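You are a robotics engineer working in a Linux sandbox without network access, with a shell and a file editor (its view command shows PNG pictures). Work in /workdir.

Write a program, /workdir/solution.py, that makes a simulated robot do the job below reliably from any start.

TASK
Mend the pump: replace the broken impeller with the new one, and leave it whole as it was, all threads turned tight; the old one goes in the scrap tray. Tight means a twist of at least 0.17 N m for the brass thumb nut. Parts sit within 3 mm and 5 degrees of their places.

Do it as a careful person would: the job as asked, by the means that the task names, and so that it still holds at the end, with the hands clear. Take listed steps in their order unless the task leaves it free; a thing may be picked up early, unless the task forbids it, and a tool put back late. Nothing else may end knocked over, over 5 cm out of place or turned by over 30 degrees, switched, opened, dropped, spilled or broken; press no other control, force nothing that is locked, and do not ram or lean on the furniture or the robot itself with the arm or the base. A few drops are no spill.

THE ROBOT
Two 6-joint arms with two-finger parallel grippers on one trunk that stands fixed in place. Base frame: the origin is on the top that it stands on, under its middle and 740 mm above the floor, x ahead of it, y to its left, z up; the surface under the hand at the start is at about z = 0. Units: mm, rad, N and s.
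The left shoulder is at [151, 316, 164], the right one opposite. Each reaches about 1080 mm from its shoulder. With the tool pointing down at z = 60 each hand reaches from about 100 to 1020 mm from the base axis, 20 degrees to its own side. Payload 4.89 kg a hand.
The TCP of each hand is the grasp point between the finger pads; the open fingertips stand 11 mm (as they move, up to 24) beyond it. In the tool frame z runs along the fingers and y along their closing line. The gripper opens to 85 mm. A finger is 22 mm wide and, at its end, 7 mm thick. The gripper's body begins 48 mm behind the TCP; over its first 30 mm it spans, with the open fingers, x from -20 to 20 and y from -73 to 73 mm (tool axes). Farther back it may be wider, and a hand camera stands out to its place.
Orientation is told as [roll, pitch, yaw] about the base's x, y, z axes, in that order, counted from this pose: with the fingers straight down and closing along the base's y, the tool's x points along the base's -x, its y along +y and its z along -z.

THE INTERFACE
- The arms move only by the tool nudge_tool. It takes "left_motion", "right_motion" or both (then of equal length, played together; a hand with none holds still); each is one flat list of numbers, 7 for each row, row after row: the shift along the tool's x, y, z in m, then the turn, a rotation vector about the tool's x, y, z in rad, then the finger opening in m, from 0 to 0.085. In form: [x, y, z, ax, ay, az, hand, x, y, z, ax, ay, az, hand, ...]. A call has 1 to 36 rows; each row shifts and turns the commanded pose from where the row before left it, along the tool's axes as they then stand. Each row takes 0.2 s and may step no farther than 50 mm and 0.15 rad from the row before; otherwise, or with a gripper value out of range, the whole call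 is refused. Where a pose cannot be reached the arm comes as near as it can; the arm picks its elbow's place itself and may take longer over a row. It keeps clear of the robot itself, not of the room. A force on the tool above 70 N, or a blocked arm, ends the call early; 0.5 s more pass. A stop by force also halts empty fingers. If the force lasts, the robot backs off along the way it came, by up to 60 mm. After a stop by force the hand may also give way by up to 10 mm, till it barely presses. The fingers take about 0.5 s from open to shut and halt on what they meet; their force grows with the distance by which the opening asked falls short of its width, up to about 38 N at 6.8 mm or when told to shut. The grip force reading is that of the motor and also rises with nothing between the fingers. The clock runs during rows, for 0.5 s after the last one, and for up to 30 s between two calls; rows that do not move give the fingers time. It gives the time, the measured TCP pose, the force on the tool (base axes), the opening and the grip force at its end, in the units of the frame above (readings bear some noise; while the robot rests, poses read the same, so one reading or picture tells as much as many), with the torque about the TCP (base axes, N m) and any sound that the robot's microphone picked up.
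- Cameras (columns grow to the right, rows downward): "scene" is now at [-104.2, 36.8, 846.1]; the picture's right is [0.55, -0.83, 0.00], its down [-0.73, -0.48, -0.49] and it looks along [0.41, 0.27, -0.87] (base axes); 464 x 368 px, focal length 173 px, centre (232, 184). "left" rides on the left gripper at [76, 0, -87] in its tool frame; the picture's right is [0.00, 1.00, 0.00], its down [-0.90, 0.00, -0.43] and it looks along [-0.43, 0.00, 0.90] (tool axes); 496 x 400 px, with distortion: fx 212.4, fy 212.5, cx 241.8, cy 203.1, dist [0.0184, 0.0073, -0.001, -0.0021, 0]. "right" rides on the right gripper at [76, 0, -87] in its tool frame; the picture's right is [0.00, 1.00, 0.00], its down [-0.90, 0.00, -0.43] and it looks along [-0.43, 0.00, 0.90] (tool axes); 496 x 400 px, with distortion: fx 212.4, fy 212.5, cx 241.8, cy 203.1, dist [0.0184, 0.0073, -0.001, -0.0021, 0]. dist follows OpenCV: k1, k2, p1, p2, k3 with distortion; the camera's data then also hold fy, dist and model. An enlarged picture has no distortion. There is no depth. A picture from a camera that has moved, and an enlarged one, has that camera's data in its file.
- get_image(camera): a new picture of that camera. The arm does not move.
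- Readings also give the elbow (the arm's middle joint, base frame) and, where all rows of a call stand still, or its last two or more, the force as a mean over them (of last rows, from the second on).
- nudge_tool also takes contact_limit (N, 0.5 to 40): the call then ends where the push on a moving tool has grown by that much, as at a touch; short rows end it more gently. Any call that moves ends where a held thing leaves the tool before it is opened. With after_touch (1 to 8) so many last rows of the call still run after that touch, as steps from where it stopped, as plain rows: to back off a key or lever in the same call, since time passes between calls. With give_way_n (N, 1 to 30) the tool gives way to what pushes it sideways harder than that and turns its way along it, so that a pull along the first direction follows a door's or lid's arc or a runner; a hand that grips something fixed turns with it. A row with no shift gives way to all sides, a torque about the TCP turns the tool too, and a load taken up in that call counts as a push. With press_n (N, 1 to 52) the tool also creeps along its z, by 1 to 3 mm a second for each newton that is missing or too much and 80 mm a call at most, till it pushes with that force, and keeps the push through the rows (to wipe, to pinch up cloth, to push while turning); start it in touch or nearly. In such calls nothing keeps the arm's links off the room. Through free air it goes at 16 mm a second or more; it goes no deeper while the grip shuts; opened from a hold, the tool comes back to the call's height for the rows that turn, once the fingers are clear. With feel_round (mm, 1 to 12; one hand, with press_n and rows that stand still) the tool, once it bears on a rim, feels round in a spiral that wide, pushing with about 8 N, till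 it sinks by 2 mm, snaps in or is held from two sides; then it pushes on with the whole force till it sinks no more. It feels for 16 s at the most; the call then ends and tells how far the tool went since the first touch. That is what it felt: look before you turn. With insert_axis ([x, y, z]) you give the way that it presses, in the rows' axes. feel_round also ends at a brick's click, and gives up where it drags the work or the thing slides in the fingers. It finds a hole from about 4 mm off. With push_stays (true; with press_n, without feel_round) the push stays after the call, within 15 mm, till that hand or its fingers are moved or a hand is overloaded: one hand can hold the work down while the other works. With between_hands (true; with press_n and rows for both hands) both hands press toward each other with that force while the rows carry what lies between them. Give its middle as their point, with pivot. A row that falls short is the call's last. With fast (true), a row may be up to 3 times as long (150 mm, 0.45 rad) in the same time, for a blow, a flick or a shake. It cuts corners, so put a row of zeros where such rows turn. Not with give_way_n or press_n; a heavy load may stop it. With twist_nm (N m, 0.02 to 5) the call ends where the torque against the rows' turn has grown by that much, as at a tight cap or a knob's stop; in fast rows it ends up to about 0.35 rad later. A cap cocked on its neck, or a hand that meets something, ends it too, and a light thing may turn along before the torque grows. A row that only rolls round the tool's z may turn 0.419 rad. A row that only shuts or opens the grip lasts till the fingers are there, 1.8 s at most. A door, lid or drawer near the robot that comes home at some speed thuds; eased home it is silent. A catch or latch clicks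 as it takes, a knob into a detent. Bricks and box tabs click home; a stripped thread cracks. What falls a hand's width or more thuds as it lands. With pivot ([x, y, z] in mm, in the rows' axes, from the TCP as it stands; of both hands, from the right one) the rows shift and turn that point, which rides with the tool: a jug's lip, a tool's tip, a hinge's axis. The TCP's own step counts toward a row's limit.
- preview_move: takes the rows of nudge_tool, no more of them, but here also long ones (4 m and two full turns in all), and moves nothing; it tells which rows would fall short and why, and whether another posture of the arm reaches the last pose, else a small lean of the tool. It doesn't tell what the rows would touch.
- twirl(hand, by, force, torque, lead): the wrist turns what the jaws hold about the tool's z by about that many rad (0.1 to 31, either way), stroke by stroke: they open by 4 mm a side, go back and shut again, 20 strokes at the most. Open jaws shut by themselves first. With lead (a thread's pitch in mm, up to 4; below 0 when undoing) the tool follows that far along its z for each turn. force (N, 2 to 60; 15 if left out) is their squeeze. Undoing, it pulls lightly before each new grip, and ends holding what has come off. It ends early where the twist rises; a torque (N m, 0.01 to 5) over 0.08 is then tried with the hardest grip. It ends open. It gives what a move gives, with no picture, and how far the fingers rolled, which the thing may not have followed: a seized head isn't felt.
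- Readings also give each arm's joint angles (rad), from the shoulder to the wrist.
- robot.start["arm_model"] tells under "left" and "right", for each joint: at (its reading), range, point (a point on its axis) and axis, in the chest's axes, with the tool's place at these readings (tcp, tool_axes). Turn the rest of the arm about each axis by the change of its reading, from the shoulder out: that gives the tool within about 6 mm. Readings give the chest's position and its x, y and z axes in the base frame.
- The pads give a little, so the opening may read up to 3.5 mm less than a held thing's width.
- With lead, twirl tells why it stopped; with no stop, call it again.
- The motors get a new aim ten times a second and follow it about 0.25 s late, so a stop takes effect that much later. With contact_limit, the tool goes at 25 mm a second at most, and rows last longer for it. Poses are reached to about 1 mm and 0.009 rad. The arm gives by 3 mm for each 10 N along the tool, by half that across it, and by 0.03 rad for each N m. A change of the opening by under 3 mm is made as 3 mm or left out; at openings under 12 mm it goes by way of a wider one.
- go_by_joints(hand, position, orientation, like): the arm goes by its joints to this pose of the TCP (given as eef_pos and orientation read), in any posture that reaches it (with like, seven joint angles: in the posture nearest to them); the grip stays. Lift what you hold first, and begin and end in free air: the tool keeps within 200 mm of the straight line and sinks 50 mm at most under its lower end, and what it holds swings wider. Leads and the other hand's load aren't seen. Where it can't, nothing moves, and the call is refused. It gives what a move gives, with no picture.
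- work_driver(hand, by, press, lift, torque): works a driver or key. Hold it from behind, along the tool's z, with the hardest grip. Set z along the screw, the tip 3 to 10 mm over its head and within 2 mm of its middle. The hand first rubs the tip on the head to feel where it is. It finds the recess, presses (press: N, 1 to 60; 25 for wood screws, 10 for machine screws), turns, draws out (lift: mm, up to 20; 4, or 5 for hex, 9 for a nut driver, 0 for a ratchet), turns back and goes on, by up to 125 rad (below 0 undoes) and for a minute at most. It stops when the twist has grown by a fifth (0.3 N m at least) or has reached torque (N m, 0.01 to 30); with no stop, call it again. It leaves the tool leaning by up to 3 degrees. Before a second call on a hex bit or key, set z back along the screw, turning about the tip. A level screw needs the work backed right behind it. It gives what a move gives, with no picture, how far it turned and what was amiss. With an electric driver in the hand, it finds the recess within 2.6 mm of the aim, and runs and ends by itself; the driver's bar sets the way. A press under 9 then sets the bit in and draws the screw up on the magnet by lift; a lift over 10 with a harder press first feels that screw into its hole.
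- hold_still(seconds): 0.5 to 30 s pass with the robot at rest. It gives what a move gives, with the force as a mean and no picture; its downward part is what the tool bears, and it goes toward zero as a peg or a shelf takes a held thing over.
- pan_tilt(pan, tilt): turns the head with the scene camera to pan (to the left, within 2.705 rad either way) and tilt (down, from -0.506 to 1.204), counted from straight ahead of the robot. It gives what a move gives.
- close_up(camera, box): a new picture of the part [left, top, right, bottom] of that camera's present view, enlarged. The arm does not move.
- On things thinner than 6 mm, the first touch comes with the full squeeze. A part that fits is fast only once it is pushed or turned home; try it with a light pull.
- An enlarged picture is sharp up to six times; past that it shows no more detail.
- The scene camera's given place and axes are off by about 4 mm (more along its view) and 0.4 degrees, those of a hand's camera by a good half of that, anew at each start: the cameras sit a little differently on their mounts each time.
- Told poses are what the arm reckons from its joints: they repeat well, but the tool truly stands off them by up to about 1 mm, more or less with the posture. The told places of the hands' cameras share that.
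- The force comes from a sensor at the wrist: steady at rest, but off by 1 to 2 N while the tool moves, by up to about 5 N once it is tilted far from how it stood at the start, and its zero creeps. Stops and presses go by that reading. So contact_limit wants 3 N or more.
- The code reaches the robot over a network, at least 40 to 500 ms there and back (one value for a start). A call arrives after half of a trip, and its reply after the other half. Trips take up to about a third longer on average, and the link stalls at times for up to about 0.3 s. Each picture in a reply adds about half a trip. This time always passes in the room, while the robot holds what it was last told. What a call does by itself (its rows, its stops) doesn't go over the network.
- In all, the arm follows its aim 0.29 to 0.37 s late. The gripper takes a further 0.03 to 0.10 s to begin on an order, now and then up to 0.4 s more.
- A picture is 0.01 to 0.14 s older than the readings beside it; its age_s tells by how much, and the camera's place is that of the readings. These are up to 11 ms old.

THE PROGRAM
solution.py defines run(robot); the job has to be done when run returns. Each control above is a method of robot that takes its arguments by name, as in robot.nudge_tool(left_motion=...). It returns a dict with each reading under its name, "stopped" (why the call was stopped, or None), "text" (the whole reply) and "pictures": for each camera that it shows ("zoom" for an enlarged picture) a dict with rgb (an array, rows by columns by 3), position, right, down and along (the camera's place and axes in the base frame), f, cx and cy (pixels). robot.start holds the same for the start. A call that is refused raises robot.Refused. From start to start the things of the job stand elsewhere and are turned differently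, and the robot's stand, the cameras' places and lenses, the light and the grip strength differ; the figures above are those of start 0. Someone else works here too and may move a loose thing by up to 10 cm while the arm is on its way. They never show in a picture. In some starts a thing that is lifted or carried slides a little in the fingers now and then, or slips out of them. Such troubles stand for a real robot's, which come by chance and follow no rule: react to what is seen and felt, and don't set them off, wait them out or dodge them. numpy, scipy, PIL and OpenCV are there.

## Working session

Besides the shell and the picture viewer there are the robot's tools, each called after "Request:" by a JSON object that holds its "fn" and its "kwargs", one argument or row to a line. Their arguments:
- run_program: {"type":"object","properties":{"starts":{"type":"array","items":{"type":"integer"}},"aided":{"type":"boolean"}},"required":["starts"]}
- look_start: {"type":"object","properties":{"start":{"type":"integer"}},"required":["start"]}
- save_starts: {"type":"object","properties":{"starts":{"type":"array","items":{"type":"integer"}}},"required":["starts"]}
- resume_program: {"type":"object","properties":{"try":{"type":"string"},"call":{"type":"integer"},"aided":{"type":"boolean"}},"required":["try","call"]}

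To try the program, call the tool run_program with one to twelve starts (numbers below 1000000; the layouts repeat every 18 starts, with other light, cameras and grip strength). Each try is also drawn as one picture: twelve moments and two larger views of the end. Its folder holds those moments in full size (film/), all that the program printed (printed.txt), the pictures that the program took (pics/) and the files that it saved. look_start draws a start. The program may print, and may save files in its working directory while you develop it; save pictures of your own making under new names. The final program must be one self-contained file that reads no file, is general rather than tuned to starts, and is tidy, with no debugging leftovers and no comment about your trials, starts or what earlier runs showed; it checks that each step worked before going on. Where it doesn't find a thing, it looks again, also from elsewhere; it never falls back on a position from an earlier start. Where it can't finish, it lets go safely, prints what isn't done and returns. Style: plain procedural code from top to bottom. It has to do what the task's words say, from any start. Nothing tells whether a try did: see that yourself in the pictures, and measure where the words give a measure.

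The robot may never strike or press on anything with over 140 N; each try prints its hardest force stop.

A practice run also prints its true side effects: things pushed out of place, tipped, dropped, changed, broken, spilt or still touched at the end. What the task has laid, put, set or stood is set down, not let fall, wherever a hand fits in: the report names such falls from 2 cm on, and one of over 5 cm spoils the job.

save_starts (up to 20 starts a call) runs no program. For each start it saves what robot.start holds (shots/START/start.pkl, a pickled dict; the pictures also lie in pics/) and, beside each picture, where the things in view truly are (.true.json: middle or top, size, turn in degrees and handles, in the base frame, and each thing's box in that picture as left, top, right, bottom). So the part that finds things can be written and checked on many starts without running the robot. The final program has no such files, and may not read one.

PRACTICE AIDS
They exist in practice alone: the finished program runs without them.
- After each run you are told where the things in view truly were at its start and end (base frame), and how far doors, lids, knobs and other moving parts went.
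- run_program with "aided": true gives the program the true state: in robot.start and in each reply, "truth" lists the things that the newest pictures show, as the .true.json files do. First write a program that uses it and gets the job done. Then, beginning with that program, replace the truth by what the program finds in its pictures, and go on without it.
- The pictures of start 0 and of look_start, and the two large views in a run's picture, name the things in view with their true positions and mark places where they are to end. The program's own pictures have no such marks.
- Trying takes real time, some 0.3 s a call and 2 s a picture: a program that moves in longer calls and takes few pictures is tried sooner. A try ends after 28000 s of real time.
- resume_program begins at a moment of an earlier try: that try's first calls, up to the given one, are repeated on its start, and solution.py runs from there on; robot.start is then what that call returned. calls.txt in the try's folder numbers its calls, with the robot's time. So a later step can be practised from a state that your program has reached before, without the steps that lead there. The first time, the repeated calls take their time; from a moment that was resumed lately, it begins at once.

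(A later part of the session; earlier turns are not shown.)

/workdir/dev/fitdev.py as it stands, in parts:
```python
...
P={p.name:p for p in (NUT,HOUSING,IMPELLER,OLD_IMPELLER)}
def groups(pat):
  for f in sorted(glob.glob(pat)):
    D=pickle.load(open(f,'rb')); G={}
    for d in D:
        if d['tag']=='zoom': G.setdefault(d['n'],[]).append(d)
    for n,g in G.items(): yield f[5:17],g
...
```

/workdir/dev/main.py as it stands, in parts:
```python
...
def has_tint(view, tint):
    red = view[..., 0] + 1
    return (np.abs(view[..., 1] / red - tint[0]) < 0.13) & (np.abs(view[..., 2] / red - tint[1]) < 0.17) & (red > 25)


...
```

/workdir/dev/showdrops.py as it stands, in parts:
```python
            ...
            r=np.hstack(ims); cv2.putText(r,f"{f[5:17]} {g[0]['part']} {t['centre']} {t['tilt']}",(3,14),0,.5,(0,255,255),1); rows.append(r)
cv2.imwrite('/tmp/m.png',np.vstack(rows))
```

```bash
cd /workdir; sed -n 700,1000p dev/main.py
```

```text
        raise Trouble(f"the {job.held.name} has slid in the fingers")


def keep_trying(job, key, step, *arguments):
    """Do a step; after trouble, set down what is held and begin the step again."""
    for tries_left in range(5, -1, -1):
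        try:
            return step(job, *arguments)
        except Trouble as trouble:
            print(f"{trouble}")
            if not tries_left:
                raise
        try:
            if job.held:
                lay_aside(job, key)
        except Dropped as trouble:
            print(f"{trouble}")


# ---------------------------------------------------------------- taking the pump apart

def unscrew_nut(job, which):
    foot = measure(job, NUT, stud_place(job, which, EAR_TOP))
    job.opening["left"] = NUT.opening
    travel(job, foot + (NUT.grip + 25) * UP, arm_swing(job, foot) - WRIST_LIMIT)
    settle(job, foot + NUT.grip * UP, tool_yaw(job))
    free, still = push(job), twist(job)
    risen = foot[2]
    for _ in range(14):
        grip(job, NUT)
        play(job, roll_rows(-STROKE) + rest_rows(2))
        if abs(twist(job) - still) < 0.1:
            risen += PITCH * STROKE / (2 * np.pi)
        if risen > THREAD_START - 0.5:
            play(job, rise_rows(job, 4, 2.0) + rest_rows(3))
            if push(job) - free > -2.5:
                return lift(job)
            play(job, rise_rows(job, -4, 2.0))
        job.held, job.opening["left"] = None, NUT.opening - 2
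        play(job, rest_rows(2) + rise_rows(job, min(risen, THREAD_START) + NUT.grip - height(job), 2.0) + roll_rows(STROKE))
    raise Trouble("a nut does not come off")


def take_nut_off(job, which):
    unscrew_nut(job, which)
    lay_aside(job, f"nut {which}")


def take_housing_off(job):
    foot = measure(job, HOUSING, at(job.shaft, FLANGE_TOP))
    job.opening["left"] = HOUSING.opening
    travel(job, foot + (HOUSING.grip + 30) * UP, job.heading)
    settle(job, foot + HOUSING.grip * UP, job.heading)
    grip(job, HOUSING)
    lift(job, STUD_TOP + 4 - FLANGE_TOP)
    lay_aside(job, "housing")


def hold_motor(job):
    """Lean the right fingertips on the flange, either side of the nearer stud."""
    inward = job.heading if way(job.heading) @ way(job.along) > 0 else job.heading + np.pi
    axes = upright(inward, np.pi / 4)
    touch = at(job.shaft - 42 * way(inward), FLANGE_TOP) - axes @ [11, 0, 24]
    back = touch - 80 * axes[:, 2] + 6 * UP
    job.opening["right"] = 24
    job.retreat = [back, back + 90 * UP]
    for position in job.retreat[::-1] + [touch + 6 * UP]:
        move(job, position, axes, "right", step=30.0)
    free = push(job, "right")
    if not play(job, rise_rows(job, -12, 1.0, "right"), "right", contact_limit=5):
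        raise Trouble("the right hand does not meet the flange")
    for _ in range(8):
        if push(job, "right") - free > 22:
            return
        play(job, rise_rows(job, -2, 1.0, "right") + rest_rows(2), "right")
    raise Trouble("the right hand cannot hold the motor down")


def release_motor(job):
    play(job, rise_rows(job, 20, 5.0, "right"), "right")
    while job.retreat:
        move(job, job.retreat.pop(0), pose(job, "right")[1], "right", step=30.0)
    move(job, RIGHT_REST, upright(0), "right")


def pull_old_impeller(job):
    job.shaft = at(measure(job, SEAL, at(job.shaft, FLANGE_TOP)), 0)
    hub = at(job.shaft, FLANGE_TOP + OLD_IMPELLER.grip)
    job.opening["left"] = OLD_IMPELLER.opening
    travel(job, at(hub, safe_height(job)), job.along + np.pi)
    hold_motor(job)
    yaw = tool_yaw(job)
    move(job, hub + 12 * UP, step=20.0)
    settle(job, hub, yaw)
    free = push(job)
    grip(job, OLD_IMPELLER)
    for _ in range(16):
        play(job, rise_rows(job, 2, 1.0) + rest_rows(2))
        if height(job) > hub[2] + 7 and push(job) - free > -3:
            lift(job)
            return release_motor(job)
    raise Trouble("the old impeller does not come off")


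def scrap_old_impeller(job):
    last = [job.lying["tray"][0]] if "tray" in job.lying else []
    for viewpoint in last + [job.shaft + a * way(job.along) for a in (220, 100, -200)]:
        travel(job, at(viewpoint + 50 * way(job.along), 220), job.along, pause=1)
        tray = spot_tray(job, picture(job), viewpoint)
        if tray is not None:
            job.lying["tray"] = (tray, 68, 33)
            if put_down(job, tray, clear_yaw(job, tray, OLD_IMPELLER)):
                return
    raise Trouble("the scrap tray is not found")


# ---------------------------------------------------------------- putting it together

def fit_impeller(job):
    seat = at(measure(job, SEAL, at(job.shaft, FLANGE_TOP)), FLANGE_TOP)
    job.shaft = at(seat, 0)
    points = fetch(job, IMPELLER, "new impeller")
    travel(job, seat + (35 + IMPELLER.grip) * UP, job.heading)
    settle(job, seat + 26 * UP, job.heading, points[0])
    free = push(job)
    touch = feel_down(job, seat[2] + points[0, 2] - 3, near=18)
    if touch is None or touch - points[0, 2] > seat[2] + 11:
        raise Trouble("the new impeller does not go onto the shaft")
    for _ in range(14):
        play(job, rise_rows(job, -2, 1.0) + rest_rows(2))
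        if "snap" in job.reading["text"] or push(job) - free > 45:
            break
    play(job, rise_rows(job, GIVE * (push(job) - free), 2.0) + rest_rows(2))
    for _ in range(6):
        play(job, rise_rows(job, 1.5, 1.0) + rest_rows(2))
        if push(job) - free < -6:
            break
    else:
        raise Trouble("the new impeller does not hold on the shaft")
    play(job, rise_rows(job, GIVE * (push(job) - free), 2.0))
    set_fingers(job, IMPELLER.opening)


def fit_housing(job):
    take_studs(job, measure_stud(job, 0), measure_stud(job, 1))
    points = fetch(job, HOUSING, "housing")
    middle = points.mean(0)
    yaw = job.heading - bearing(upright(0) @ (points[0] - points[1]))
    seat = (stud_place(job, 0, FLANGE_TOP) + stud_place(job, 1, FLANGE_TOP)) / 2
    travel(job, at(job.shaft, safe_height(job)), yaw)
    settle(job, at(seat, STUD_TOP + 4), yaw, middle, within=0.4)
    check_hold(job, points)
    touch = feel_down(job, STUD_TOP + middle[2] - 6, near=10, limit=6)
    if touch is None:
        touch = feel_down(job, seat[2] + middle[2] - 5, near=12, limit=6)
    if touch is None or touch - middle[2] > seat[2] + 3:
        raise Trouble("the housing does not go down over the studs")
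    set_fingers(job, HOUSING.opening)


def start_nut(job, which):
    """Bring a nut onto the start of a stud's thread."""
    tip = measure_stud(job, which)
    points = fetch(job, NUT, f"nut {which}")
    travel(job, at(tip, safe_height(job)), arm_swing(job, tip) + WRIST_LIMIT)
    settle(job, tip + 3 * UP, tool_yaw(job), points[0], within=0.3)
    check_hold(job, points)
    touch = feel_down(job, THREAD_START + points[0, 2] - 4, near=12)
    if touch is None or touch - points[0, 2] > THREAD_START + 1.5:
        raise Trouble("the nut does not go onto the stud")


def screw_nut_down(job):
    for _ in range(11):
        if play(job, rise_rows(job, -PITCH, 1.0) + roll_rows(STROKE) + rest_rows(1), twist_nm=0.12):
            return
        job.held, job.opening["left"] = None, NUT.opening - 2
        play(job, rest_rows(2) + roll_rows(-STROKE))
        grip(job, NUT)
    raise Trouble("the nut does not take the thread")


def tighten_nut(job):
    """Turn on slowly until the twist is well over tight, and let go without turning back."""
    set_fingers(job, NUT.opening - 2)
    play(job, roll_rows(wrist_angle(job) - 2.0))
    settle(job, at(pose(job)[0], EAR_TOP + NUT.grip), tool_yaw(job))
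    still = twist(job)
    grip(job, NUT)
    firm = 0
    for _ in range(30):
        play(job, roll_rows(0.12, 0.04) + rest_rows(2))
        firm += twist(job) - still > TIGHT + 0.02
        if twist(job) - still > 1.5 * TIGHT or firm > 2:
            return set_fingers(job, NUT.opening)
    set_fingers(job, NUT.opening)
    raise Trouble("the nut does not get tight")


def fit_nut(job, which):
    keep_trying(job, f"nut {which}", start_nut, which)
    screw_nut_down(job)
    tighten_nut(job)
    foot = measure(job, NUT, stud_place(job, which, EAR_TOP))
    if abs(foot[2] - EAR_TOP) > 1:
        raise Trouble("the nut is not down on the housing")


def let_go(job):
    """Leave nothing in the hands and take both clear of the work."""
    if job.retreat:
        release_motor(job)
    if job.held:
        lay_aside(job, job.held.name)
    travel(job, at(pose(job)[0], 300), tool_yaw(job))


def new_job(robot):
    job = SimpleNamespace(robot=robot, reading=robot.start, opening={"left": 85, "right": 85}, held=None, retreat=[],
                          level=0.0, lens=np.zeros(7), gains=np.ones(3), lying={},
                          base=at(robot.start["arm_model"]["left"]["point"][0], 0))
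    position, axes = pose(job)
    camera = robot.start["pictures"]["left"]
    job.mount = (axes.T @ (camera["position"] - position), axes.T @ frame_of(camera))
    return job


def look_round(job):
    move(job, RIGHT_REST, upright(0), "right")
    find_pump(job)
    take_level(job)
    calibrate(job)
    survey(job)


STEPS = [
    ("find the pump", look_round),
    ("take the first nut off", lambda job: take_nut_off(job, 0)),
    ("take the second nut off", lambda job: take_nut_off(job, 1)),
    ("take the housing off", take_housing_off),
    ("pull the old impeller", pull_old_impeller),
    ("put the old impeller in the tray", scrap_old_impeller),
    ("press the new impeller on", lambda job: keep_trying(job, "new impeller", fit_impeller)),
    ("put the housing back", lambda job: keep_trying(job, "housing", fit_housing)),
    ("screw the first nut tight", lambda job: fit_nut(job, 0)),
    ("screw the second nut tight", lambda job: fit_nut(job, 1)),
]


def run(robot):
    job = new_job(robot)
    for index, (_, step) in enumerate(STEPS):
        try:
            step(job)
        except (Trouble, robot.Refused) as trouble:
            print(f"Stopped: {trouble}. Not done: {', '.join(name for name, _ in STEPS[index:])}.")
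            break
    else:
        print("The pump is mended.")
    try:
        let_go(job)
    except (Trouble, robot.Refused) as trouble:
        print(f"The hands are not clear: {trouble}.")
```

```bash
cd /workdir; cat dev/fitdev.py; cat dev/drop.py; cat dev/wrap.py; cat dev/build.py; cat dev/spy.txt
```

```text
import sys,pickle,glob,time
sys.path.insert(0,'dev')
from main import *
from scipy.fft import fft2, ifft2
np.set_printoptions(precision=1,suppress=True,linewidth=200)
NUT.rims=[(3,0),(7,0),(12.3,7),(12.3,17),(3,17)]
IMPELLER.rims=OLD_IMPELLER.rims=[(3.5,0),(19,0),(19,3),(6.7,25.5)]
HOUSING.rims=[(26.5,0),(30,0),(30,36),(13.5,61),(10.6,61)]
def unit(v): return v/np.linalg.norm(v)
def rim_points(part, middle, axis):
    across = unit(np.cross(axis, [0.3, 0.9, 0.0]))
    angles = np.arange(64)[:, None] * np.pi / 32
    ring = np.cos(angles) * across + np.sin(angles) * np.cross(axis, across)
    return np.array([middle + (z - part.height / 2) * axis + radius * ring for radius, z in part.rims])
def edge_field(pic, places):
    gy, gx = np.gradient(np.log(top_view(pic, places) + 20), axis=(0, 1))
    return ((gx + 1j * gy) ** 2).sum(2) / ((gx * gx + gy * gy).sum(2) + 0.04 ** 2)
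def fit_pose(pics, part, guess):
    step = max(part.rims)[0] / 22
    middles = guess + 1.5 * step * np.mgrid[-15:16, -15:16, -15:16].reshape(3, -1).T
    views = []
    for pic in pics:
        along = unit(guess - pic["position"])
        right = unit(np.cross(pic["down"], along))
        view = with_frame({"f": np.linalg.norm(guess - pic["position"]) / step, "cx": 64, "cy": 64},
                          pic["position"], np.column_stack([right, np.cross(along, right), along]))
        field = edge_field(pic, guess + grid(np.zeros(3), 64 * step, step)[:128, :128] @ frame_of(view).T)
        u, v = np.int32(np.round(project(view, middles)) - 64) % 128
        views.append((view, fft2(np.complex64(field)), v * 128 + u))
    best = (0.0, guess, UP)
    for z, angle in zip(np.linspace(-1, 1, 1200), 2.39996 * np.arange(1200)):
        axis = np.sqrt(1 - z * z) * way(angle) + z * UP
        points, scores = rim_points(part, guess, axis), 0.0
        for view, spectrum, index in views:
            u, v = project(view, points)
            tangent = np.roll(u + 1j * v, 1, 1) - np.roll(u + 1j * v, -1, 1)
            pattern = np.zeros((128, 128), np.complex64)
            np.add.at(pattern, (np.int32(v + 0.5) % 128, np.int32(u + 0.5) % 128), -np.exp(2j * np.angle(tangent)) / u.size)
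            scores = scores + ifft2(spectrum * fft2(pattern).conj()).real.ravel()[index] / len(views)
        if scores.max() > best[0]:
            best = (scores.max(), middles[scores.argmax()], axis)
    return best
P={p.name:p for p in (NUT,HOUSING,IMPELLER,OLD_IMPELLER)}
def groups(pat):
  for f in sorted(glob.glob(pat)):
    D=pickle.load(open(f,'rb')); G={}
    for d in D:
        if d['tag']=='zoom': G.setdefault(d['n'],[]).append(d)
    for n,g in G.items(): yield f[5:17],g
def one(a):
    name,g=a
    rng=np.random.default_rng(1)
    t=g[0]['true']; part=P[g[0]['part']]; c=np.array(t['centre'])
    pics=[d['pic'] for d in g][:3]
    t0=time.time(); s,m,ax=fit_pose(pics,part,c+rng.uniform(-.5,.5,3)*max(part.rims)[0])
    s2,_,_=fit_pose(pics,part,c+np.array([1.8,1.2,0])*max(part.rims)[0])
    return f"{name} {part.name:13s} z{c[2]:.0f} score {s:.2f} off-target {s2:.2f} err {m-c} tilt {np.degrees(np.arccos(ax[2])):.0f} true {t['tilt']} {(time.time()-t0)/2:.1f}s"
if __name__=='__main__':
    from multiprocessing import Pool
    cv2.setNumThreads(1)
    A=[a for a in groups('runs/021_start*/drops.pkl') if a[1][0]['true']['centre'][2]!=122]
    with Pool(8) as p: print('\n'.join(p.map(one,A)))
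# practice: drop each part on its way, then photograph it
import pickle as _p2
_rng = None
_DATA = []
def _drop_on_way(job, spot, yaw, over_pump=False):
    global _rng
    if _rng is None: _rng = np.random.default_rng(int(abs(job.lens[0]) * 1e6))
    part = job.held
    saved = {}
    real = globals()["arrive"]
    globals()["arrive"] = lambda job, rows, position, hand="left": saved.update(rows=rows)
    travel(job, spot, yaw)
    globals()["arrive"] = real
    rows = saved["rows"]
    k = int(_rng.integers(2, len(rows) - 1))
    motion = [[*np.divide(r[:3], 1000), *r[3:], 0.0 if i < k else (part.width + 5) / 1000] for i, r in enumerate(rows[:k + 3])]
    job.reading = job.robot.nudge_tool(left_motion=np.ravel(motion).tolist())
    job.held = None; job.opening["left"] = 85
    where = pose(job)[0]
    move(job, at(where, max(where[2], 180)), pause=4)
    _log("DROP", part.name, k, len(rows), where)
    _shoot(job, part)
def _shoot(job, part):
    name = {"nut": "brass thumb nut", "housing": "pump housing", "old impeller": "broken impeller"}.get(part.name, part.name)
    seen = []
    for vp in (pose(job)[0], job.shaft - 150 * way(job.along), job.shaft + 200 * way(job.along)):
        travel(job, at(vp, 260), job.along, pause=1)
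        r = job.robot.get_image(camera="left"); pic = corrected(job, r["pictures"]["left"])
        things = [t for t in r["truth"] if t["name"] == name]
        _DATA.append(dict(tag="over", part=part.name, pic={**pic, "rgb": np.uint8(np.clip(pic["rgb"], 0, 255))}, truth=r["truth"], shaft=job.shaft, heading=job.heading))
        things = [t for t in things if not any(apart(t["centre"], np.array(o)) < 4 for o in job.known) and not (part is NUT and abs(t["centre"][2] - 116) < 1.5 and t["tilt"] < 2)]
        if things: break
    if things:
        t = things[0]; c = np.array(t["centre"]); job.known.append(c)
        _log("LANDED", part.name, t["centre"], "tilt", t["tilt"], "rel", np.round([(c - job.shaft) @ way(job.along), (c - job.shaft) @ way(job.along + np.pi / 2)]))
        job.lying[f"x{len(job.known)}"] = (at(c, 11), part.radius, c[2] + 15)
        if c[2] > -20:
            for yaw, out in [(job.along, 0)] + [(job.along + a, 170) for a in (0.5, 2.07, 3.64, 5.2)]:
                tcp = at(c + (CAMERA_OUT - out) * way(yaw), 180)
                eye = c - out * way(yaw)
                if apart(eye, np.zeros(3)) < 150 or apart(tcp, job.base) < 220 or apart(eye, job.base) < 170: continue
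                try: travel(job, tcp, yaw, pause=2)
                except Trouble: continue
                pic = close_up(job, c, part.radius + 25)
                _DATA.append(dict(tag="zoom", part=part.name, pic={**pic, "rgb": np.uint8(np.clip(pic["rgb"], 0, 255))}, true=t, shaft=job.shaft, heading=job.heading, n=len(job.known)))
    else: _log("LOST", part.name)
    _p2.dump(_DATA, open("drops.pkl", "wb"))
def _lay(job, key):
    part = job.held
    spot = free_spot(job, part)
    _drop_on_way(job, at(spot, spot[2] + part.grip + 40), tool_yaw(job))
def _imp(job):
    job.known = []
    fetch(job, IMPELLER, "new impeller")
    _drop_on_way(job, at(job.shaft + 130 * way(job.along + 2.5), 100), tool_yaw(job))
def _old(job):
    _drop_on_way(job, at(job.lying["tray"][0], 100), tool_yaw(job))
lay_aside = _lay
STEPS[:] = [STEPS[0], ("imp", _imp)] + STEPS[1:5] + [("old", _old)]


# ================= practice-only logging =================
import pickle as _pk, traceback as _tb, inspect as _ins
np.set_printoptions(precision=2, suppress=True, linewidth=250)
_LOG = open("log.txt", "w")
def _log(*a): print(*a, file=_LOG, flush=True)
def _stack(): return ">".join(f.function for f in _ins.stack(0)[::-1] if f.function in globals() and not f.function.startswith("_") and f.function not in ("run", "play", "keep_trying"))
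class _Robot:
    def __init__(s, r): s._r = r; s.start = r.start; s.Refused = r.Refused; s.n = _FIRST_CALL; s.seen = {}
    def __getattr__(s, name):
        def call(**k):
            s.n += 1
            r = getattr(s._r, name)(**k)
            if "left_eef_pos" in r:
                h = "right" if "right_motion" in k else "left"
                t = r["text"].split("\n"); i = [j for j, l in enumerate(t) if l.startswith("head pan")]
                extra = [l for l in (t[i[0] + 1:] if i else []) if l.strip() and "mean force" not in l and not l.startswith("stopped") and not l.startswith("truth")]
                opts = {a: b for a, b in k.items() if "motion" not in a}
                _log(f"#{s.n} t={r['t']} {_stack()} {h[0]} n={len(k.get(h + '_motion', [])) // 7} {opts or ''} p={r[h + '_eef_pos']} o={r[h + '_orientation']} F={r.get(h + '_mean force', r[h + '_contact_force'])} Tz={r[h + '_wrist_torque'][2]} op={r[h + '_opening']} j6={r[h + '_joint angles'][6]} {('STOP ' + str(r["stopped"])[:260]) if r['stopped'] else ''} {str(extra)[:200] if extra else ''}")
            else:
                _log(f"#{s.n} {_stack()} {name}")
            count = {}
            for t in r.get("truth", []):
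                if "centre" not in t: continue
                key = t["name"]; val = (tuple(t["centre"]), t.get("yaw"), t.get("tilt"))
                count.setdefault(key, []).append(val)
            for key, vals in count.items():
                if any(v not in s.seen.get(key, []) for v in vals): _log("        TRUE", key, vals); s.seen[key] = vals
            return r
        return call
def _spy(name):
    f = globals()[name]
    def g(*a, **k):
        out = f(*a, **k)
        _log("      =", name, [x.name for x in a if hasattr(x, "circles")], out)
        return out
    globals()[name] = g
for _n in _SPY: _spy(_n)
_real_run, _real_new = run, new_job
def _stepper(i, name, f):
    def g(job):
        if i < _FROM: return
        if i >= _UNTIL: raise Trouble("practice end")
        _pk.dump({k: v for k, v in vars(job).items() if k not in ("robot", "reading")}, open(f"job{i}.pkl", "wb"))
        _log(f"==== step {i} {name} after call {job.robot.n}; level {job.level:.2f} lens {job.lens * [1, 1, 1, 1e3, 1e3, 1e3, 1e3]} shaft {getattr(job, 'shaft', None)} heading {getattr(job, 'heading', 0):.4f}", {k: v[0] for k, v in job.lying.items()})
        try: f(job)
        except Exception:
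            _log(_tb.format_exc()); raise
    return g
STEPS[:] = [(n, _stepper(i, n, f)) for i, (n, f) in enumerate(STEPS)]
def new_job(robot):
    if _STATE is None: return _real_new(robot)
    import base64, zlib
    state = _pk.loads(zlib.decompress(base64.b64decode(_STATE)))
    robot.start = {**robot.start, "pictures": {"left": state.pop("_pic")}}
    job = SimpleNamespace(robot=robot, reading=robot.start, **state)
    if job.held: job.held = [p for p in (NUT, HOUSING, IMPELLER, OLD_IMPELLER) if p.name == job.held.name][0]
    if not hasattr(job, "map") or job.map is None: job.map = grid(job._mapc, 330, 3.0)
    return job
def run(robot):
    _real_run(_Robot(robot))
"""build.py [until] [try step] : main.py + practice logging -> solution.py"""
import sys,pickle,base64,zlib,re,json,numpy as np
until=int(sys.argv[1]) if len(sys.argv)>1 else 99
state,frm,first=None,0,0
if len(sys.argv)>3:
    d='/workdir/runs/'+sys.argv[2]; frm=int(sys.argv[3])
    st=pickle.load(open(f'{d}/job{frm}.pkl','rb'))
    st['_mapc']=st['map'][110,110].copy(); st['map']=None
    pic=pickle.load(open('/workdir/shots/%d/start.pkl'%(int(d.split('start')[-1])%18),'rb'))['pictures']['left']
    try:
        j=json.load(open(f'{d}/pics/000_left.json')); pic.update({k:j[k] for k in('f','fy','cx','cy','dist')})
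    except Exception as e: pass
    pic['rgb']=np.zeros_like(pic['rgb']); st['_pic']=pic
    state=base64.b64encode(zlib.compress(pickle.dumps(st))).decode()
    first=int(re.search(rf'==== step {frm} .* after call (\d+)',open(f'{d}/log.txt').read()).group(1))
    print('resume at call',first)
import os
main=open('/workdir/dev/main.py').read()
if os.environ.get('X'): main+='\n'+open('/workdir/dev/'+os.environ['X']+'.py').read()
spy=[n for n in 'locate fit_edge measure measure_stud feel_down spot_pump spot_part spot_tray free_spot find_board held_points clear_yaw ears_of'.split()+open('/workdir/dev/spy.txt').read().split() if f'def {n}(' in main]
open('/workdir/solution.py','w').write(main+f'\n_UNTIL={until}\n_FROM={frm}\n_FIRST_CALL={first}\n_SPY={spy}\n_STATE={state!r}\n'+open('/workdir/dev/wrap.py').read())
```

```bash
cd /workdir; grep -h -E "^(LANDED|LOST|DROP)" runs/021_start*/log.txt | grep -v DROP | sort | cut -c1-150; echo; for s in 12 13 16; do echo == $s; grep -n -B6 -A4 -E "Traceback" runs/020_start$s/log.txt | cut -c1-420 | head -16; done
```

```text
LANDED housing [339.0, 244.0, 138.0] tilt 20 rel [ 2. 18.]
LANDED housing [339.0, 362.0, 36.0] tilt 132 rel [ 86. 102.]
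LANDED housing [346.0, 238.0, 109.0] tilt 4 rel [3. 9.]
LANDED housing [360.0, 418.0, 42.0] tilt 0 rel [140.  76.]
LANDED housing [385.0, 352.0, 47.0] tilt 19 rel [111.  61.]
LANDED housing [406.0, 409.0, 42.0] tilt 0 rel [166.  87.]
LANDED housing [406.0, 410.0, 42.0] tilt 0 rel [167.  88.]
LANDED housing [407.0, 410.0, 42.0] tilt 0 rel [168.  86.]
LANDED housing [407.0, 482.0, 42.0] tilt 0 rel [169.  88.]
LANDED housing [416.0, 421.0, 42.0] tilt 0 rel [182.  88.]
LANDED new impeller [204.0, 218.0, 24.0] tilt 0 rel [-112.   45.]
LANDED new impeller [220.0, 212.0, 24.0] tilt 0 rel [-104.   80.]
LANDED new impeller [221.0, 203.0, 24.0] tilt 0 rel [-160.   22.]
LANDED new impeller [224.0, 167.0, 24.0] tilt 0 rel [-133.   45.]
LANDED new impeller [241.0, 113.0, 24.0] tilt 0 rel [-160.   -6.]
LANDED new impeller [242.0, 100.0, 24.0] tilt 0 rel [-168.  -16.]
LANDED new impeller [252.0, 107.0, 24.0] tilt 0 rel [-156.  -18.]
LANDED new impeller [266.0, 114.0, 24.0] tilt 0 rel [-141.  -23.]
LANDED new impeller [278.0, 100.0, 24.0] tilt 0 rel [-193.  -91.]
LANDED new impeller [281.0, 121.0, 24.0] tilt 0 rel [-126.  -28.]
LANDED new impeller [412.0, 127.0, 24.0] tilt 0 rel [ -28. -117.]
LANDED new impeller [675.0, 120.0, 13.0] tilt 0 rel [ 152. -307.]
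LANDED nut [188.0, 83.0, 20.0] tilt 180 rel [-218.   11.]
LANDED nut [248.0, 127.0, 20.0] tilt 0 rel [-145.    1.]
LANDED nut [264.0, 155.0, 20.0] tilt 0 rel [-114.  -42.]
LANDED nut [315.0, 195.0, 122.0] tilt 0 rel [-49.   0.]
LANDED nut [315.0, 195.0, 122.0] tilt 0 rel [-49.   1.]
LANDED nut [315.0, 195.0, 122.0] tilt 0 rel [-49.  -0.]
LANDED nut [315.0, 196.0, 122.0] tilt 0 rel [-49.   0.]
LANDED nut [315.0, 266.0, 122.0] tilt 0 rel [-49.   0.]
LANDED nut [315.0, 266.0, 122.0] tilt 0 rel [-49.   0.]
LANDED nut [316.0, 195.0, 122.0] tilt 0 rel [-49.  -1.]
LANDED nut [316.0, 195.0, 122.0] tilt 0 rel [-49.  -1.]
LANDED nut [318.0, 74.0, 20.0] tilt 0 rel [-133.  -89.]
LANDED nut [353.0, 304.0, 122.0] tilt 0 rel [54.  0.]
LANDED nut [388.0, 268.0, 122.0] tilt 0 rel [54.  0.]
LANDED nut [388.0, 268.0, 122.0] tilt 0 rel [54.  0.]
LANDED nut [388.0, 268.0, 122.0] tilt 0 rel [54.  0.]
LANDED nut [388.0, 268.0, 122.0] tilt 0 rel [54.  0.]
LANDED nut [388.0, 268.0, 122.0] tilt 0 rel [54.  1.]
LANDED nut [388.0, 268.0, 122.0] tilt 0 rel [54. -0.]
LANDED nut [388.0, 268.0, 122.0] tilt 0 rel [54. -0.]
LANDED nut [388.0, 268.0, 122.0] tilt 0 rel [54. -1.]
LANDED nut [388.0, 339.0, 122.0] tilt 0 rel [54.  0.]
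LANDED nut [388.0, 339.0, 122.0] tilt 0 rel [55.  0.]
LANDED nut [390.0, 150.0, 24.0] tilt 90 rel [-28. -85.]
LANDED old impeller [580.0, 366.0, 27.0] tilt 115 rel [259. -67.]
LOST housing
LOST housing

== 12
144-#69 t=131.7 take_nut_off>lay_aside>put_down>travel>move l n=5  p=[247.6, 128.1, 171.9] o=[-0.003, -0.002, 0.787] F=[0.1, 0.0, -0.1] Tz=-0.01 op=24.5 j6=1.391  
145-        TRUE brass thumb nut [((248.0, 128.0, 151.0), -85.0, 0), ((316.0, 195.0, 116.0), -135.0, 0)]
146-#70 t=133.1 take_nut_off>lay_aside>put_down>travel>move l n=3  p=[248.5, 127.7, 81.8] o=[-0.004, -0.002, 0.789] F=[-0.1, 0.0, -0.2] Tz=0.01 op=24.5 j6=1.391  
147-        TRUE brass thumb nut [((248.0, 128.0, 61.0), -85.0, 0), ((316.0, 195.0, 116.0), -135.0, 0)]
148-#71 t=135.0 take_nut_off>lay_aside>put_down>feel_down l n=27 {'contact_limit': 4.0} p=[248.9, 127.2, 61.7] o=[-0.002, -0.002, 0.789] F=[0.0, -0.3, 0.2] Tz=0.02 op=0.0 j6=1.393 STOP stopped in row 7 (left hand): the held thing left the tool; the commanded pose is now the measured one 
149-        TRUE brass thumb nut [((249.0, 128.0, 20.0), -88.0, 0), ((316.0, 195.0, 116.0), -135.0, 0)]
150:Traceback (most recent call last):
151-  File "solution.py", line 1001, in g
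152-    try: f(job)
153-         ~^^^^^
154-  File "solution.py", line 923, in <lambda>
== 13
249-#130 t=268.0 take_housing_off>lay_aside>put_down>travel>move l n=5  p=[414.2, 398.8, 206.6] o=[0.002, 0.0, 0.782] F=[0.6, -0.2, -0.7] Tz=0.01 op=28.4 j6=0.457  
250-        TRUE pump housing [((407.0, 409.0, 172.0), -135.0, 0)]
251-#131 t=269.4 take_housing_off>lay_aside>put_down>travel>move l n=3  p=[413.3, 398.3, 116.7] o=[0.002, 0.0, 0.782] F=[0.5, -0.3, 0.2] Tz=0.01 op=28.7 j6=0.457  
252-        TRUE pump housing [((410.0, 395.0, 54.0), -137.0, 21)]
253-#132 t=270.1 take_housing_off>lay_aside>put_down>feel_down l n=27 {'contact_limit': 4.0} p=[413.3, 398.2, 115.5] o=[-0.005, 0.003, 0.782] F=[0.0, 0.0, -0.2] Tz=0.01 op=0.0 j6=0.45 STOP stopped in row 1 (left hand): the held thing left the tool; the commanded pose is now the measured one 
254-        TRUE pump housing [((406.0, 408.0, 42.0), -135.0, 0)]
255:Traceback (most recent call last):
256-  File "solution.py", line 1001, in g
257-    try: f(job)
258-         ~^^^^^
259-  File "solution.py", line 741, in take_housing_off
== 16
203-      = free_spot ['nut'] [178.19 143.46  11.  ]
204-      = clear_yaw ['nut'] 0.7815997701112739
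205-#110 t=226.1 take_nut_off>lay_aside>put_down>travel>roll_wrist l n=4  p=[313.8, 196.1, 171.3] o=[0.0, 0.002, 1.171] F=[0.0, -0.2, -0.6] Tz=0.0 op=24.8 j6=1.485  
206-        TRUE brass thumb nut [((247.0, 127.0, 20.0), -87.0, 0), ((315.0, 195.0, 150.0), -52.0, 0)]
207-#111 t=227.6 take_nut_off>lay_aside>put_down>travel>move l n=4  p=[178.7, 143.8, 170.7] o=[-0.003, -0.007, 0.782] F=[0.4, -0.3, 0.0] Tz=0.01 op=0.0 j6=1.489 STOP stopped in row 4 (left hand): the held thing left the tool; the commanded pose is now the measured one ['heard: thud']
208-        TRUE brass thumb nut [((247.0, 127.0, 20.0), -87.0, 0), ((209.0, 111.0, 20.0), 154.0, 180)]
209:Traceback (most recent call last):
210-  File "solution.py", line 1001, in g
211-    try: f(job)
212-         ~^^^^^
213-  File "solution.py", line 924, in <lambda>
```

```bash
cd /workdir; grep -l -i "left the" runs/*/printed.txt runs/*/log.txt 2>/dev/null | head -40; grep -h -o -E "STOP .{0,200}" runs/0[12]*/log.txt | sed -E 's/[0-9.]+/N/g' | sort | uniq -c | sort -rn | head -20
```

```text
runs/019_start15/printed.txt
runs/019_start4/printed.txt
runs/019_start8/printed.txt
runs/020_start12/printed.txt
runs/020_start13/printed.txt
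runs/020_start16/printed.txt
runs/019_start15/log.txt
runs/019_start4/log.txt
runs/019_start8/log.txt
runs/020_start12/log.txt
runs/020_start13/log.txt
runs/020_start16/log.txt
runs/021_start4/log.txt
runs/021_start8/log.txt
    259 STOP stopped in row N (left hand): the force on the tool changed by as much as was asked; the commanded pose now lies on the row's line, as far along as the tool got 
     21 STOP stopped in row N (right hand): the force on the tool changed by as much as was asked; the commanded pose now lies on the row's line, as far along as the tool got 
     14 STOP stopped in row N (left hand): the torque grew by the amount asked; the commanded pose is now the measured one 
     14 STOP stopped in row N (left hand): the force on the tool changed by as much as was asked; the commanded pose now l ["stopped in row N (left hand): the force on the tool changed by as much as was asked; t
      5 STOP stopped in row N (left hand): the held thing left the tool; the commanded pose is now the measured one 
      3 STOP stopped in row N (left hand): the held thing left the tool; the commanded pose is now the measured one ['heard: thud']
      2 STOP stopped in row N (right hand): the force on the tool changed by as much as was asked; the commanded pose now  ["stopped in row N (right hand): the force on the tool changed by as much as was asked; 
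```

```bash
cd /workdir; cp dev/main.py dev/main_v2.py; grep -B8 "^LOST" runs/021_start*/log.txt | grep -E "DROP|TRUE pump housing|LOST" | cut -c1-200; cat > dev/showmask.py <<'E'
import sys,pickle,glob
sys.path.insert(0,'dev')
from fitdev import *
tiles=[]
for name,g in groups('runs/021_start*/drops.pkl'):
    t=g[0]['true']; c=t['centre']
    if (t['tilt']>3) or c[2]==13 or (c[0],c[1]) in ((220,212),(204,218)):
        part=P[g[0]['part']]
        row=[]
        for d in g[:3]:
            im=d['pic']['rgb']; m=has_tint(cv2.GaussianBlur(im.astype(np.float32),(0,0),1.5),part.tint)
            row+= [cv2.resize(im,(200,160),interpolation=cv2.INTER_AREA), cv2.resize(np.uint8(m)*255,(200,160),interpolation=cv2.INTER_AREA)[...,None].repeat(3,2)]
        while len(row)<6: row.append(np.zeros((160,200,3),np.uint8))
        tiles.append(np.hstack(row)); print(name,part.name,c,t['tilt'])
cv2.imwrite('/tmp/m.png',np.vstack(tiles)[...,::-1])
E
python3 dev/showmask.py
```

```text
runs/021_start3/log.txt-DROP housing 5 12 [413.7  468.1  205.77]
runs/021_start3/log.txt:LOST housing
runs/021_start6/log.txt-DROP housing 7 12 [413.1  398.2  176.47]
runs/021_start6/log.txt:LOST housing
021_start1/d new impeller [675.0, 120.0, 13.0] 0
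021_start1/d nut [390.0, 150.0, 24.0] 90
021_start1/d nut [188.0, 83.0, 20.0] 180
021_start1/d old impeller [580.0, 366.0, 27.0] 115
021_start17/ new impeller [204.0, 218.0, 24.0] 0
021_start2/d housing [339.0, 362.0, 36.0] 132
021_start4/d new impeller [220.0, 212.0, 24.0] 0
021_start4/d housing [339.0, 244.0, 138.0] 20
021_start7/d housing [346.0, 238.0, 109.0] 4
021_start8/d housing [385.0, 352.0, 47.0] 19
```

View /tmp/m.png

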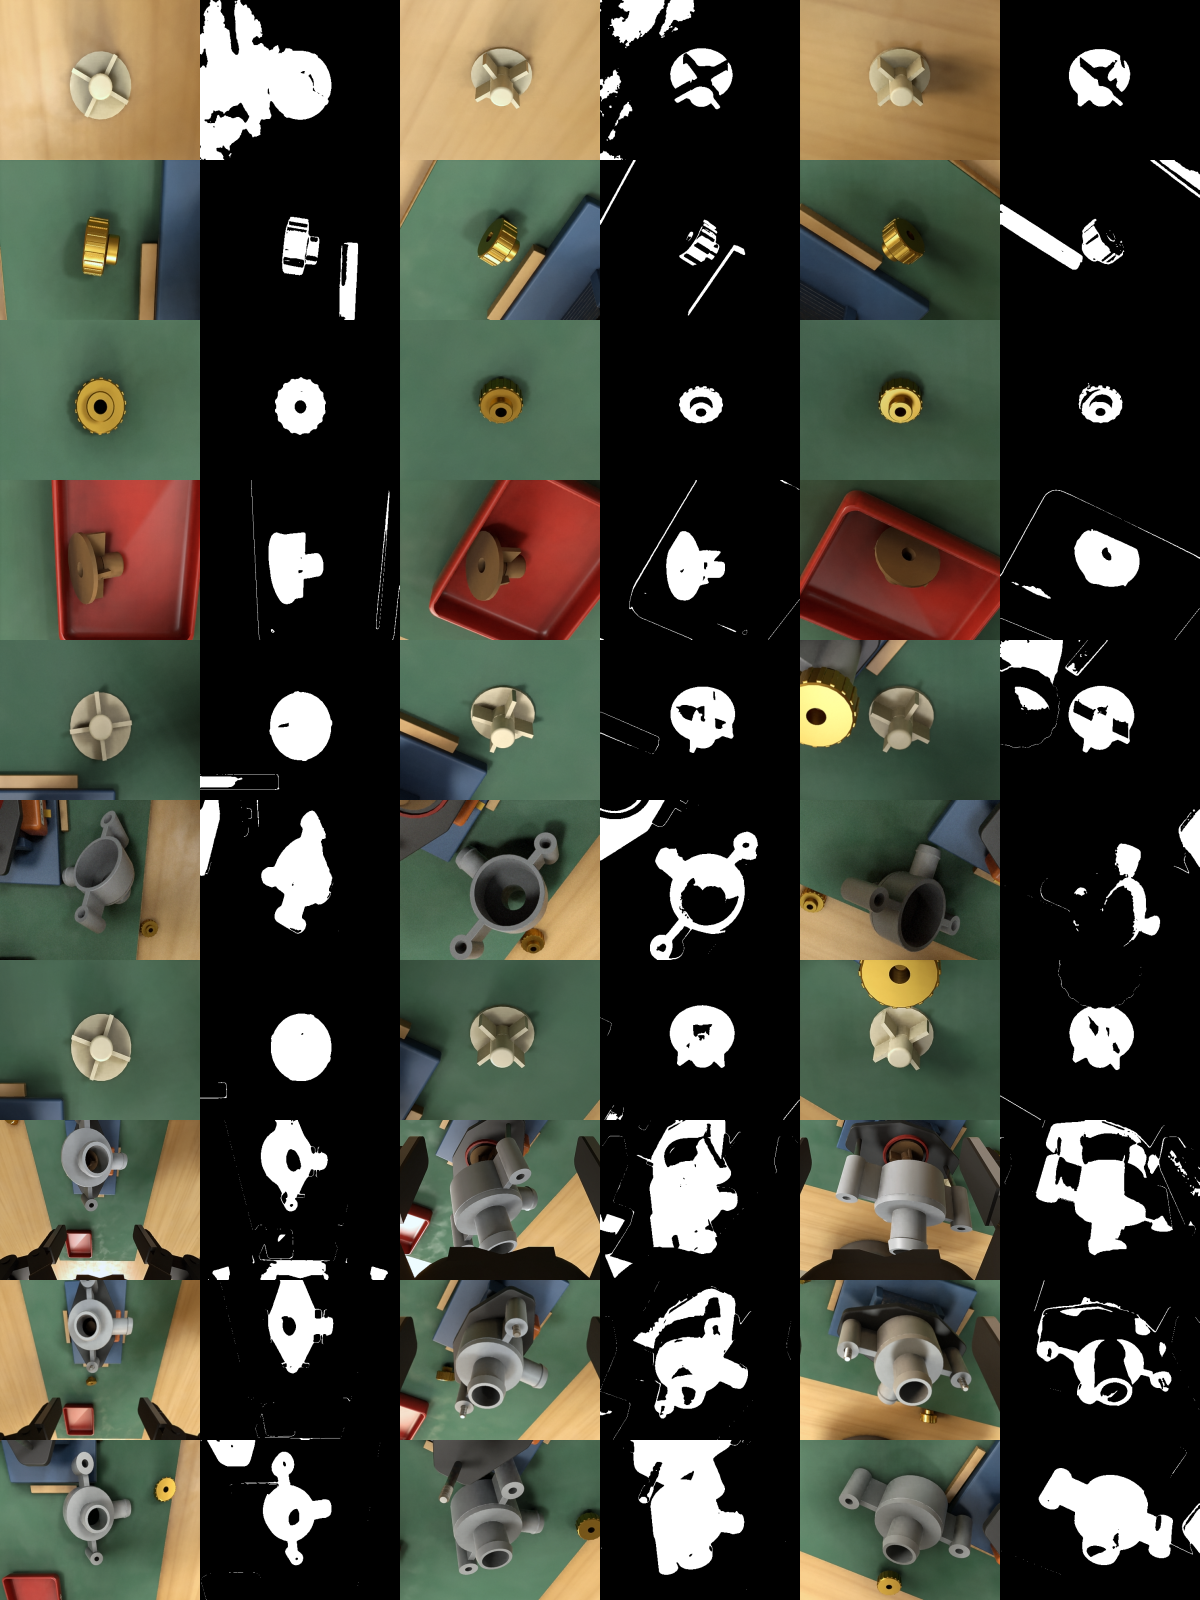

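```bash
cd /workdir; ls runs/021_start3 runs/021_start3/pics | head -70 | tr '\n' ' '; grep -n -A14 "DROP housing" runs/021_start3/log.txt | cut -c1-220; grep "TRUE pump housing" runs/021_start3/log.txt | tail -3;  grep "TRUE pump housing" runs/021_start6/log.txt | tail -3
```

```text
runs/021_start3: calls.txt drops.pkl film film.png job0.pkl job1.pkl job2.pkl job3.pkl job4.pkl log.txt pics printed.txt solution.py  runs/021_start3/pics: 000_left.json 000_left.png 000_right.json 000_right.png 000_scene.json 000_scene.png 003_left.json 003_left.png 011_zoom.json 011_zoom.png 014_zoom.json 014_zoom.png 016_zoom.json 016_zoom.png 019_zoom.json 019_zoom.png 021_zoom.json 021_zoom.png 024_zoom.json 024_zoom.png 026_left.json 026_left.png 029_left.json 029_left.png 031_left.json 031_left.png 034_zoom.json 034_zoom.png 046_left.json 046_left.png 049_zoom.json 049_zoom.png 051_zoom.json 051_zoom.png 054_zoom.json 054_zoom.png 056_zoom.json 056_zoom.png 059_zoom.json 059_zoom.png 061_zoom.json 061_zoom.png 099_left.json 099_left.png 102_zoom.json 102_zoom.png 104_zoom.json 104_zoom.png 106_zoom.json 106_zoom.png 109_zoom.json 109_zoom.png 111_zoom.json 111_zoom.png 267:DROP housing 5 12 [413.7  468.1  205.77]
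268-#136 t=284.1 let_go>travel>arrive l n=5  p=[413.2, 468.0, 259.9] o=[0.0, 0.002, 0.787] F=[-0.2, -0.5, -0.2] Tz=-0.01 op=85.1 j6=0.267  
269-#137 let_go get_image
270-#138 t=287.5 let_go>travel>arrive l n=12  p=[241.8, 194.1, 258.7] o=[0.002, -0.005, 0.778] F=[0.1, 0.1, -0.1] Tz=0.01 op=85.1 j6=1.196  
271-#139 let_go get_image
272-#140 t=290.8 let_go>travel>arrive l n=12  p=[490.0, 443.8, 259.2] o=[-0.002, 0.001, 0.793] F=[0.4, 0.0, 0.3] Tz=0.01 op=85.1 j6=0.419  
273-#141 let_go get_image
274-LOST housing
275-#142 t=292.5 let_go>travel>arrive l n=4  p=[489.7, 443.5, 300.2] o=[-0.002, 0.0, 0.793] F=[0.1, -0.5, -0.5] Tz=-0.01 op=85.1 j6=0.421  
        TRUE pump housing [((343.0, 311.0, 105.0), -135.0, 0)]
        TRUE pump housing [((343.0, 311.0, 110.0), -135.0, 0)]
        TRUE pump housing [((406.0, 363.0, 97.0), 148.0, 51)]
        TRUE pump housing [((343.0, 241.0, 105.0), -135.0, 0)]
        TRUE pump housing [((343.0, 241.0, 110.0), -135.0, 0)]
        TRUE pump housing [((395.0, 386.0, 42.0), -135.0, 0)]
```

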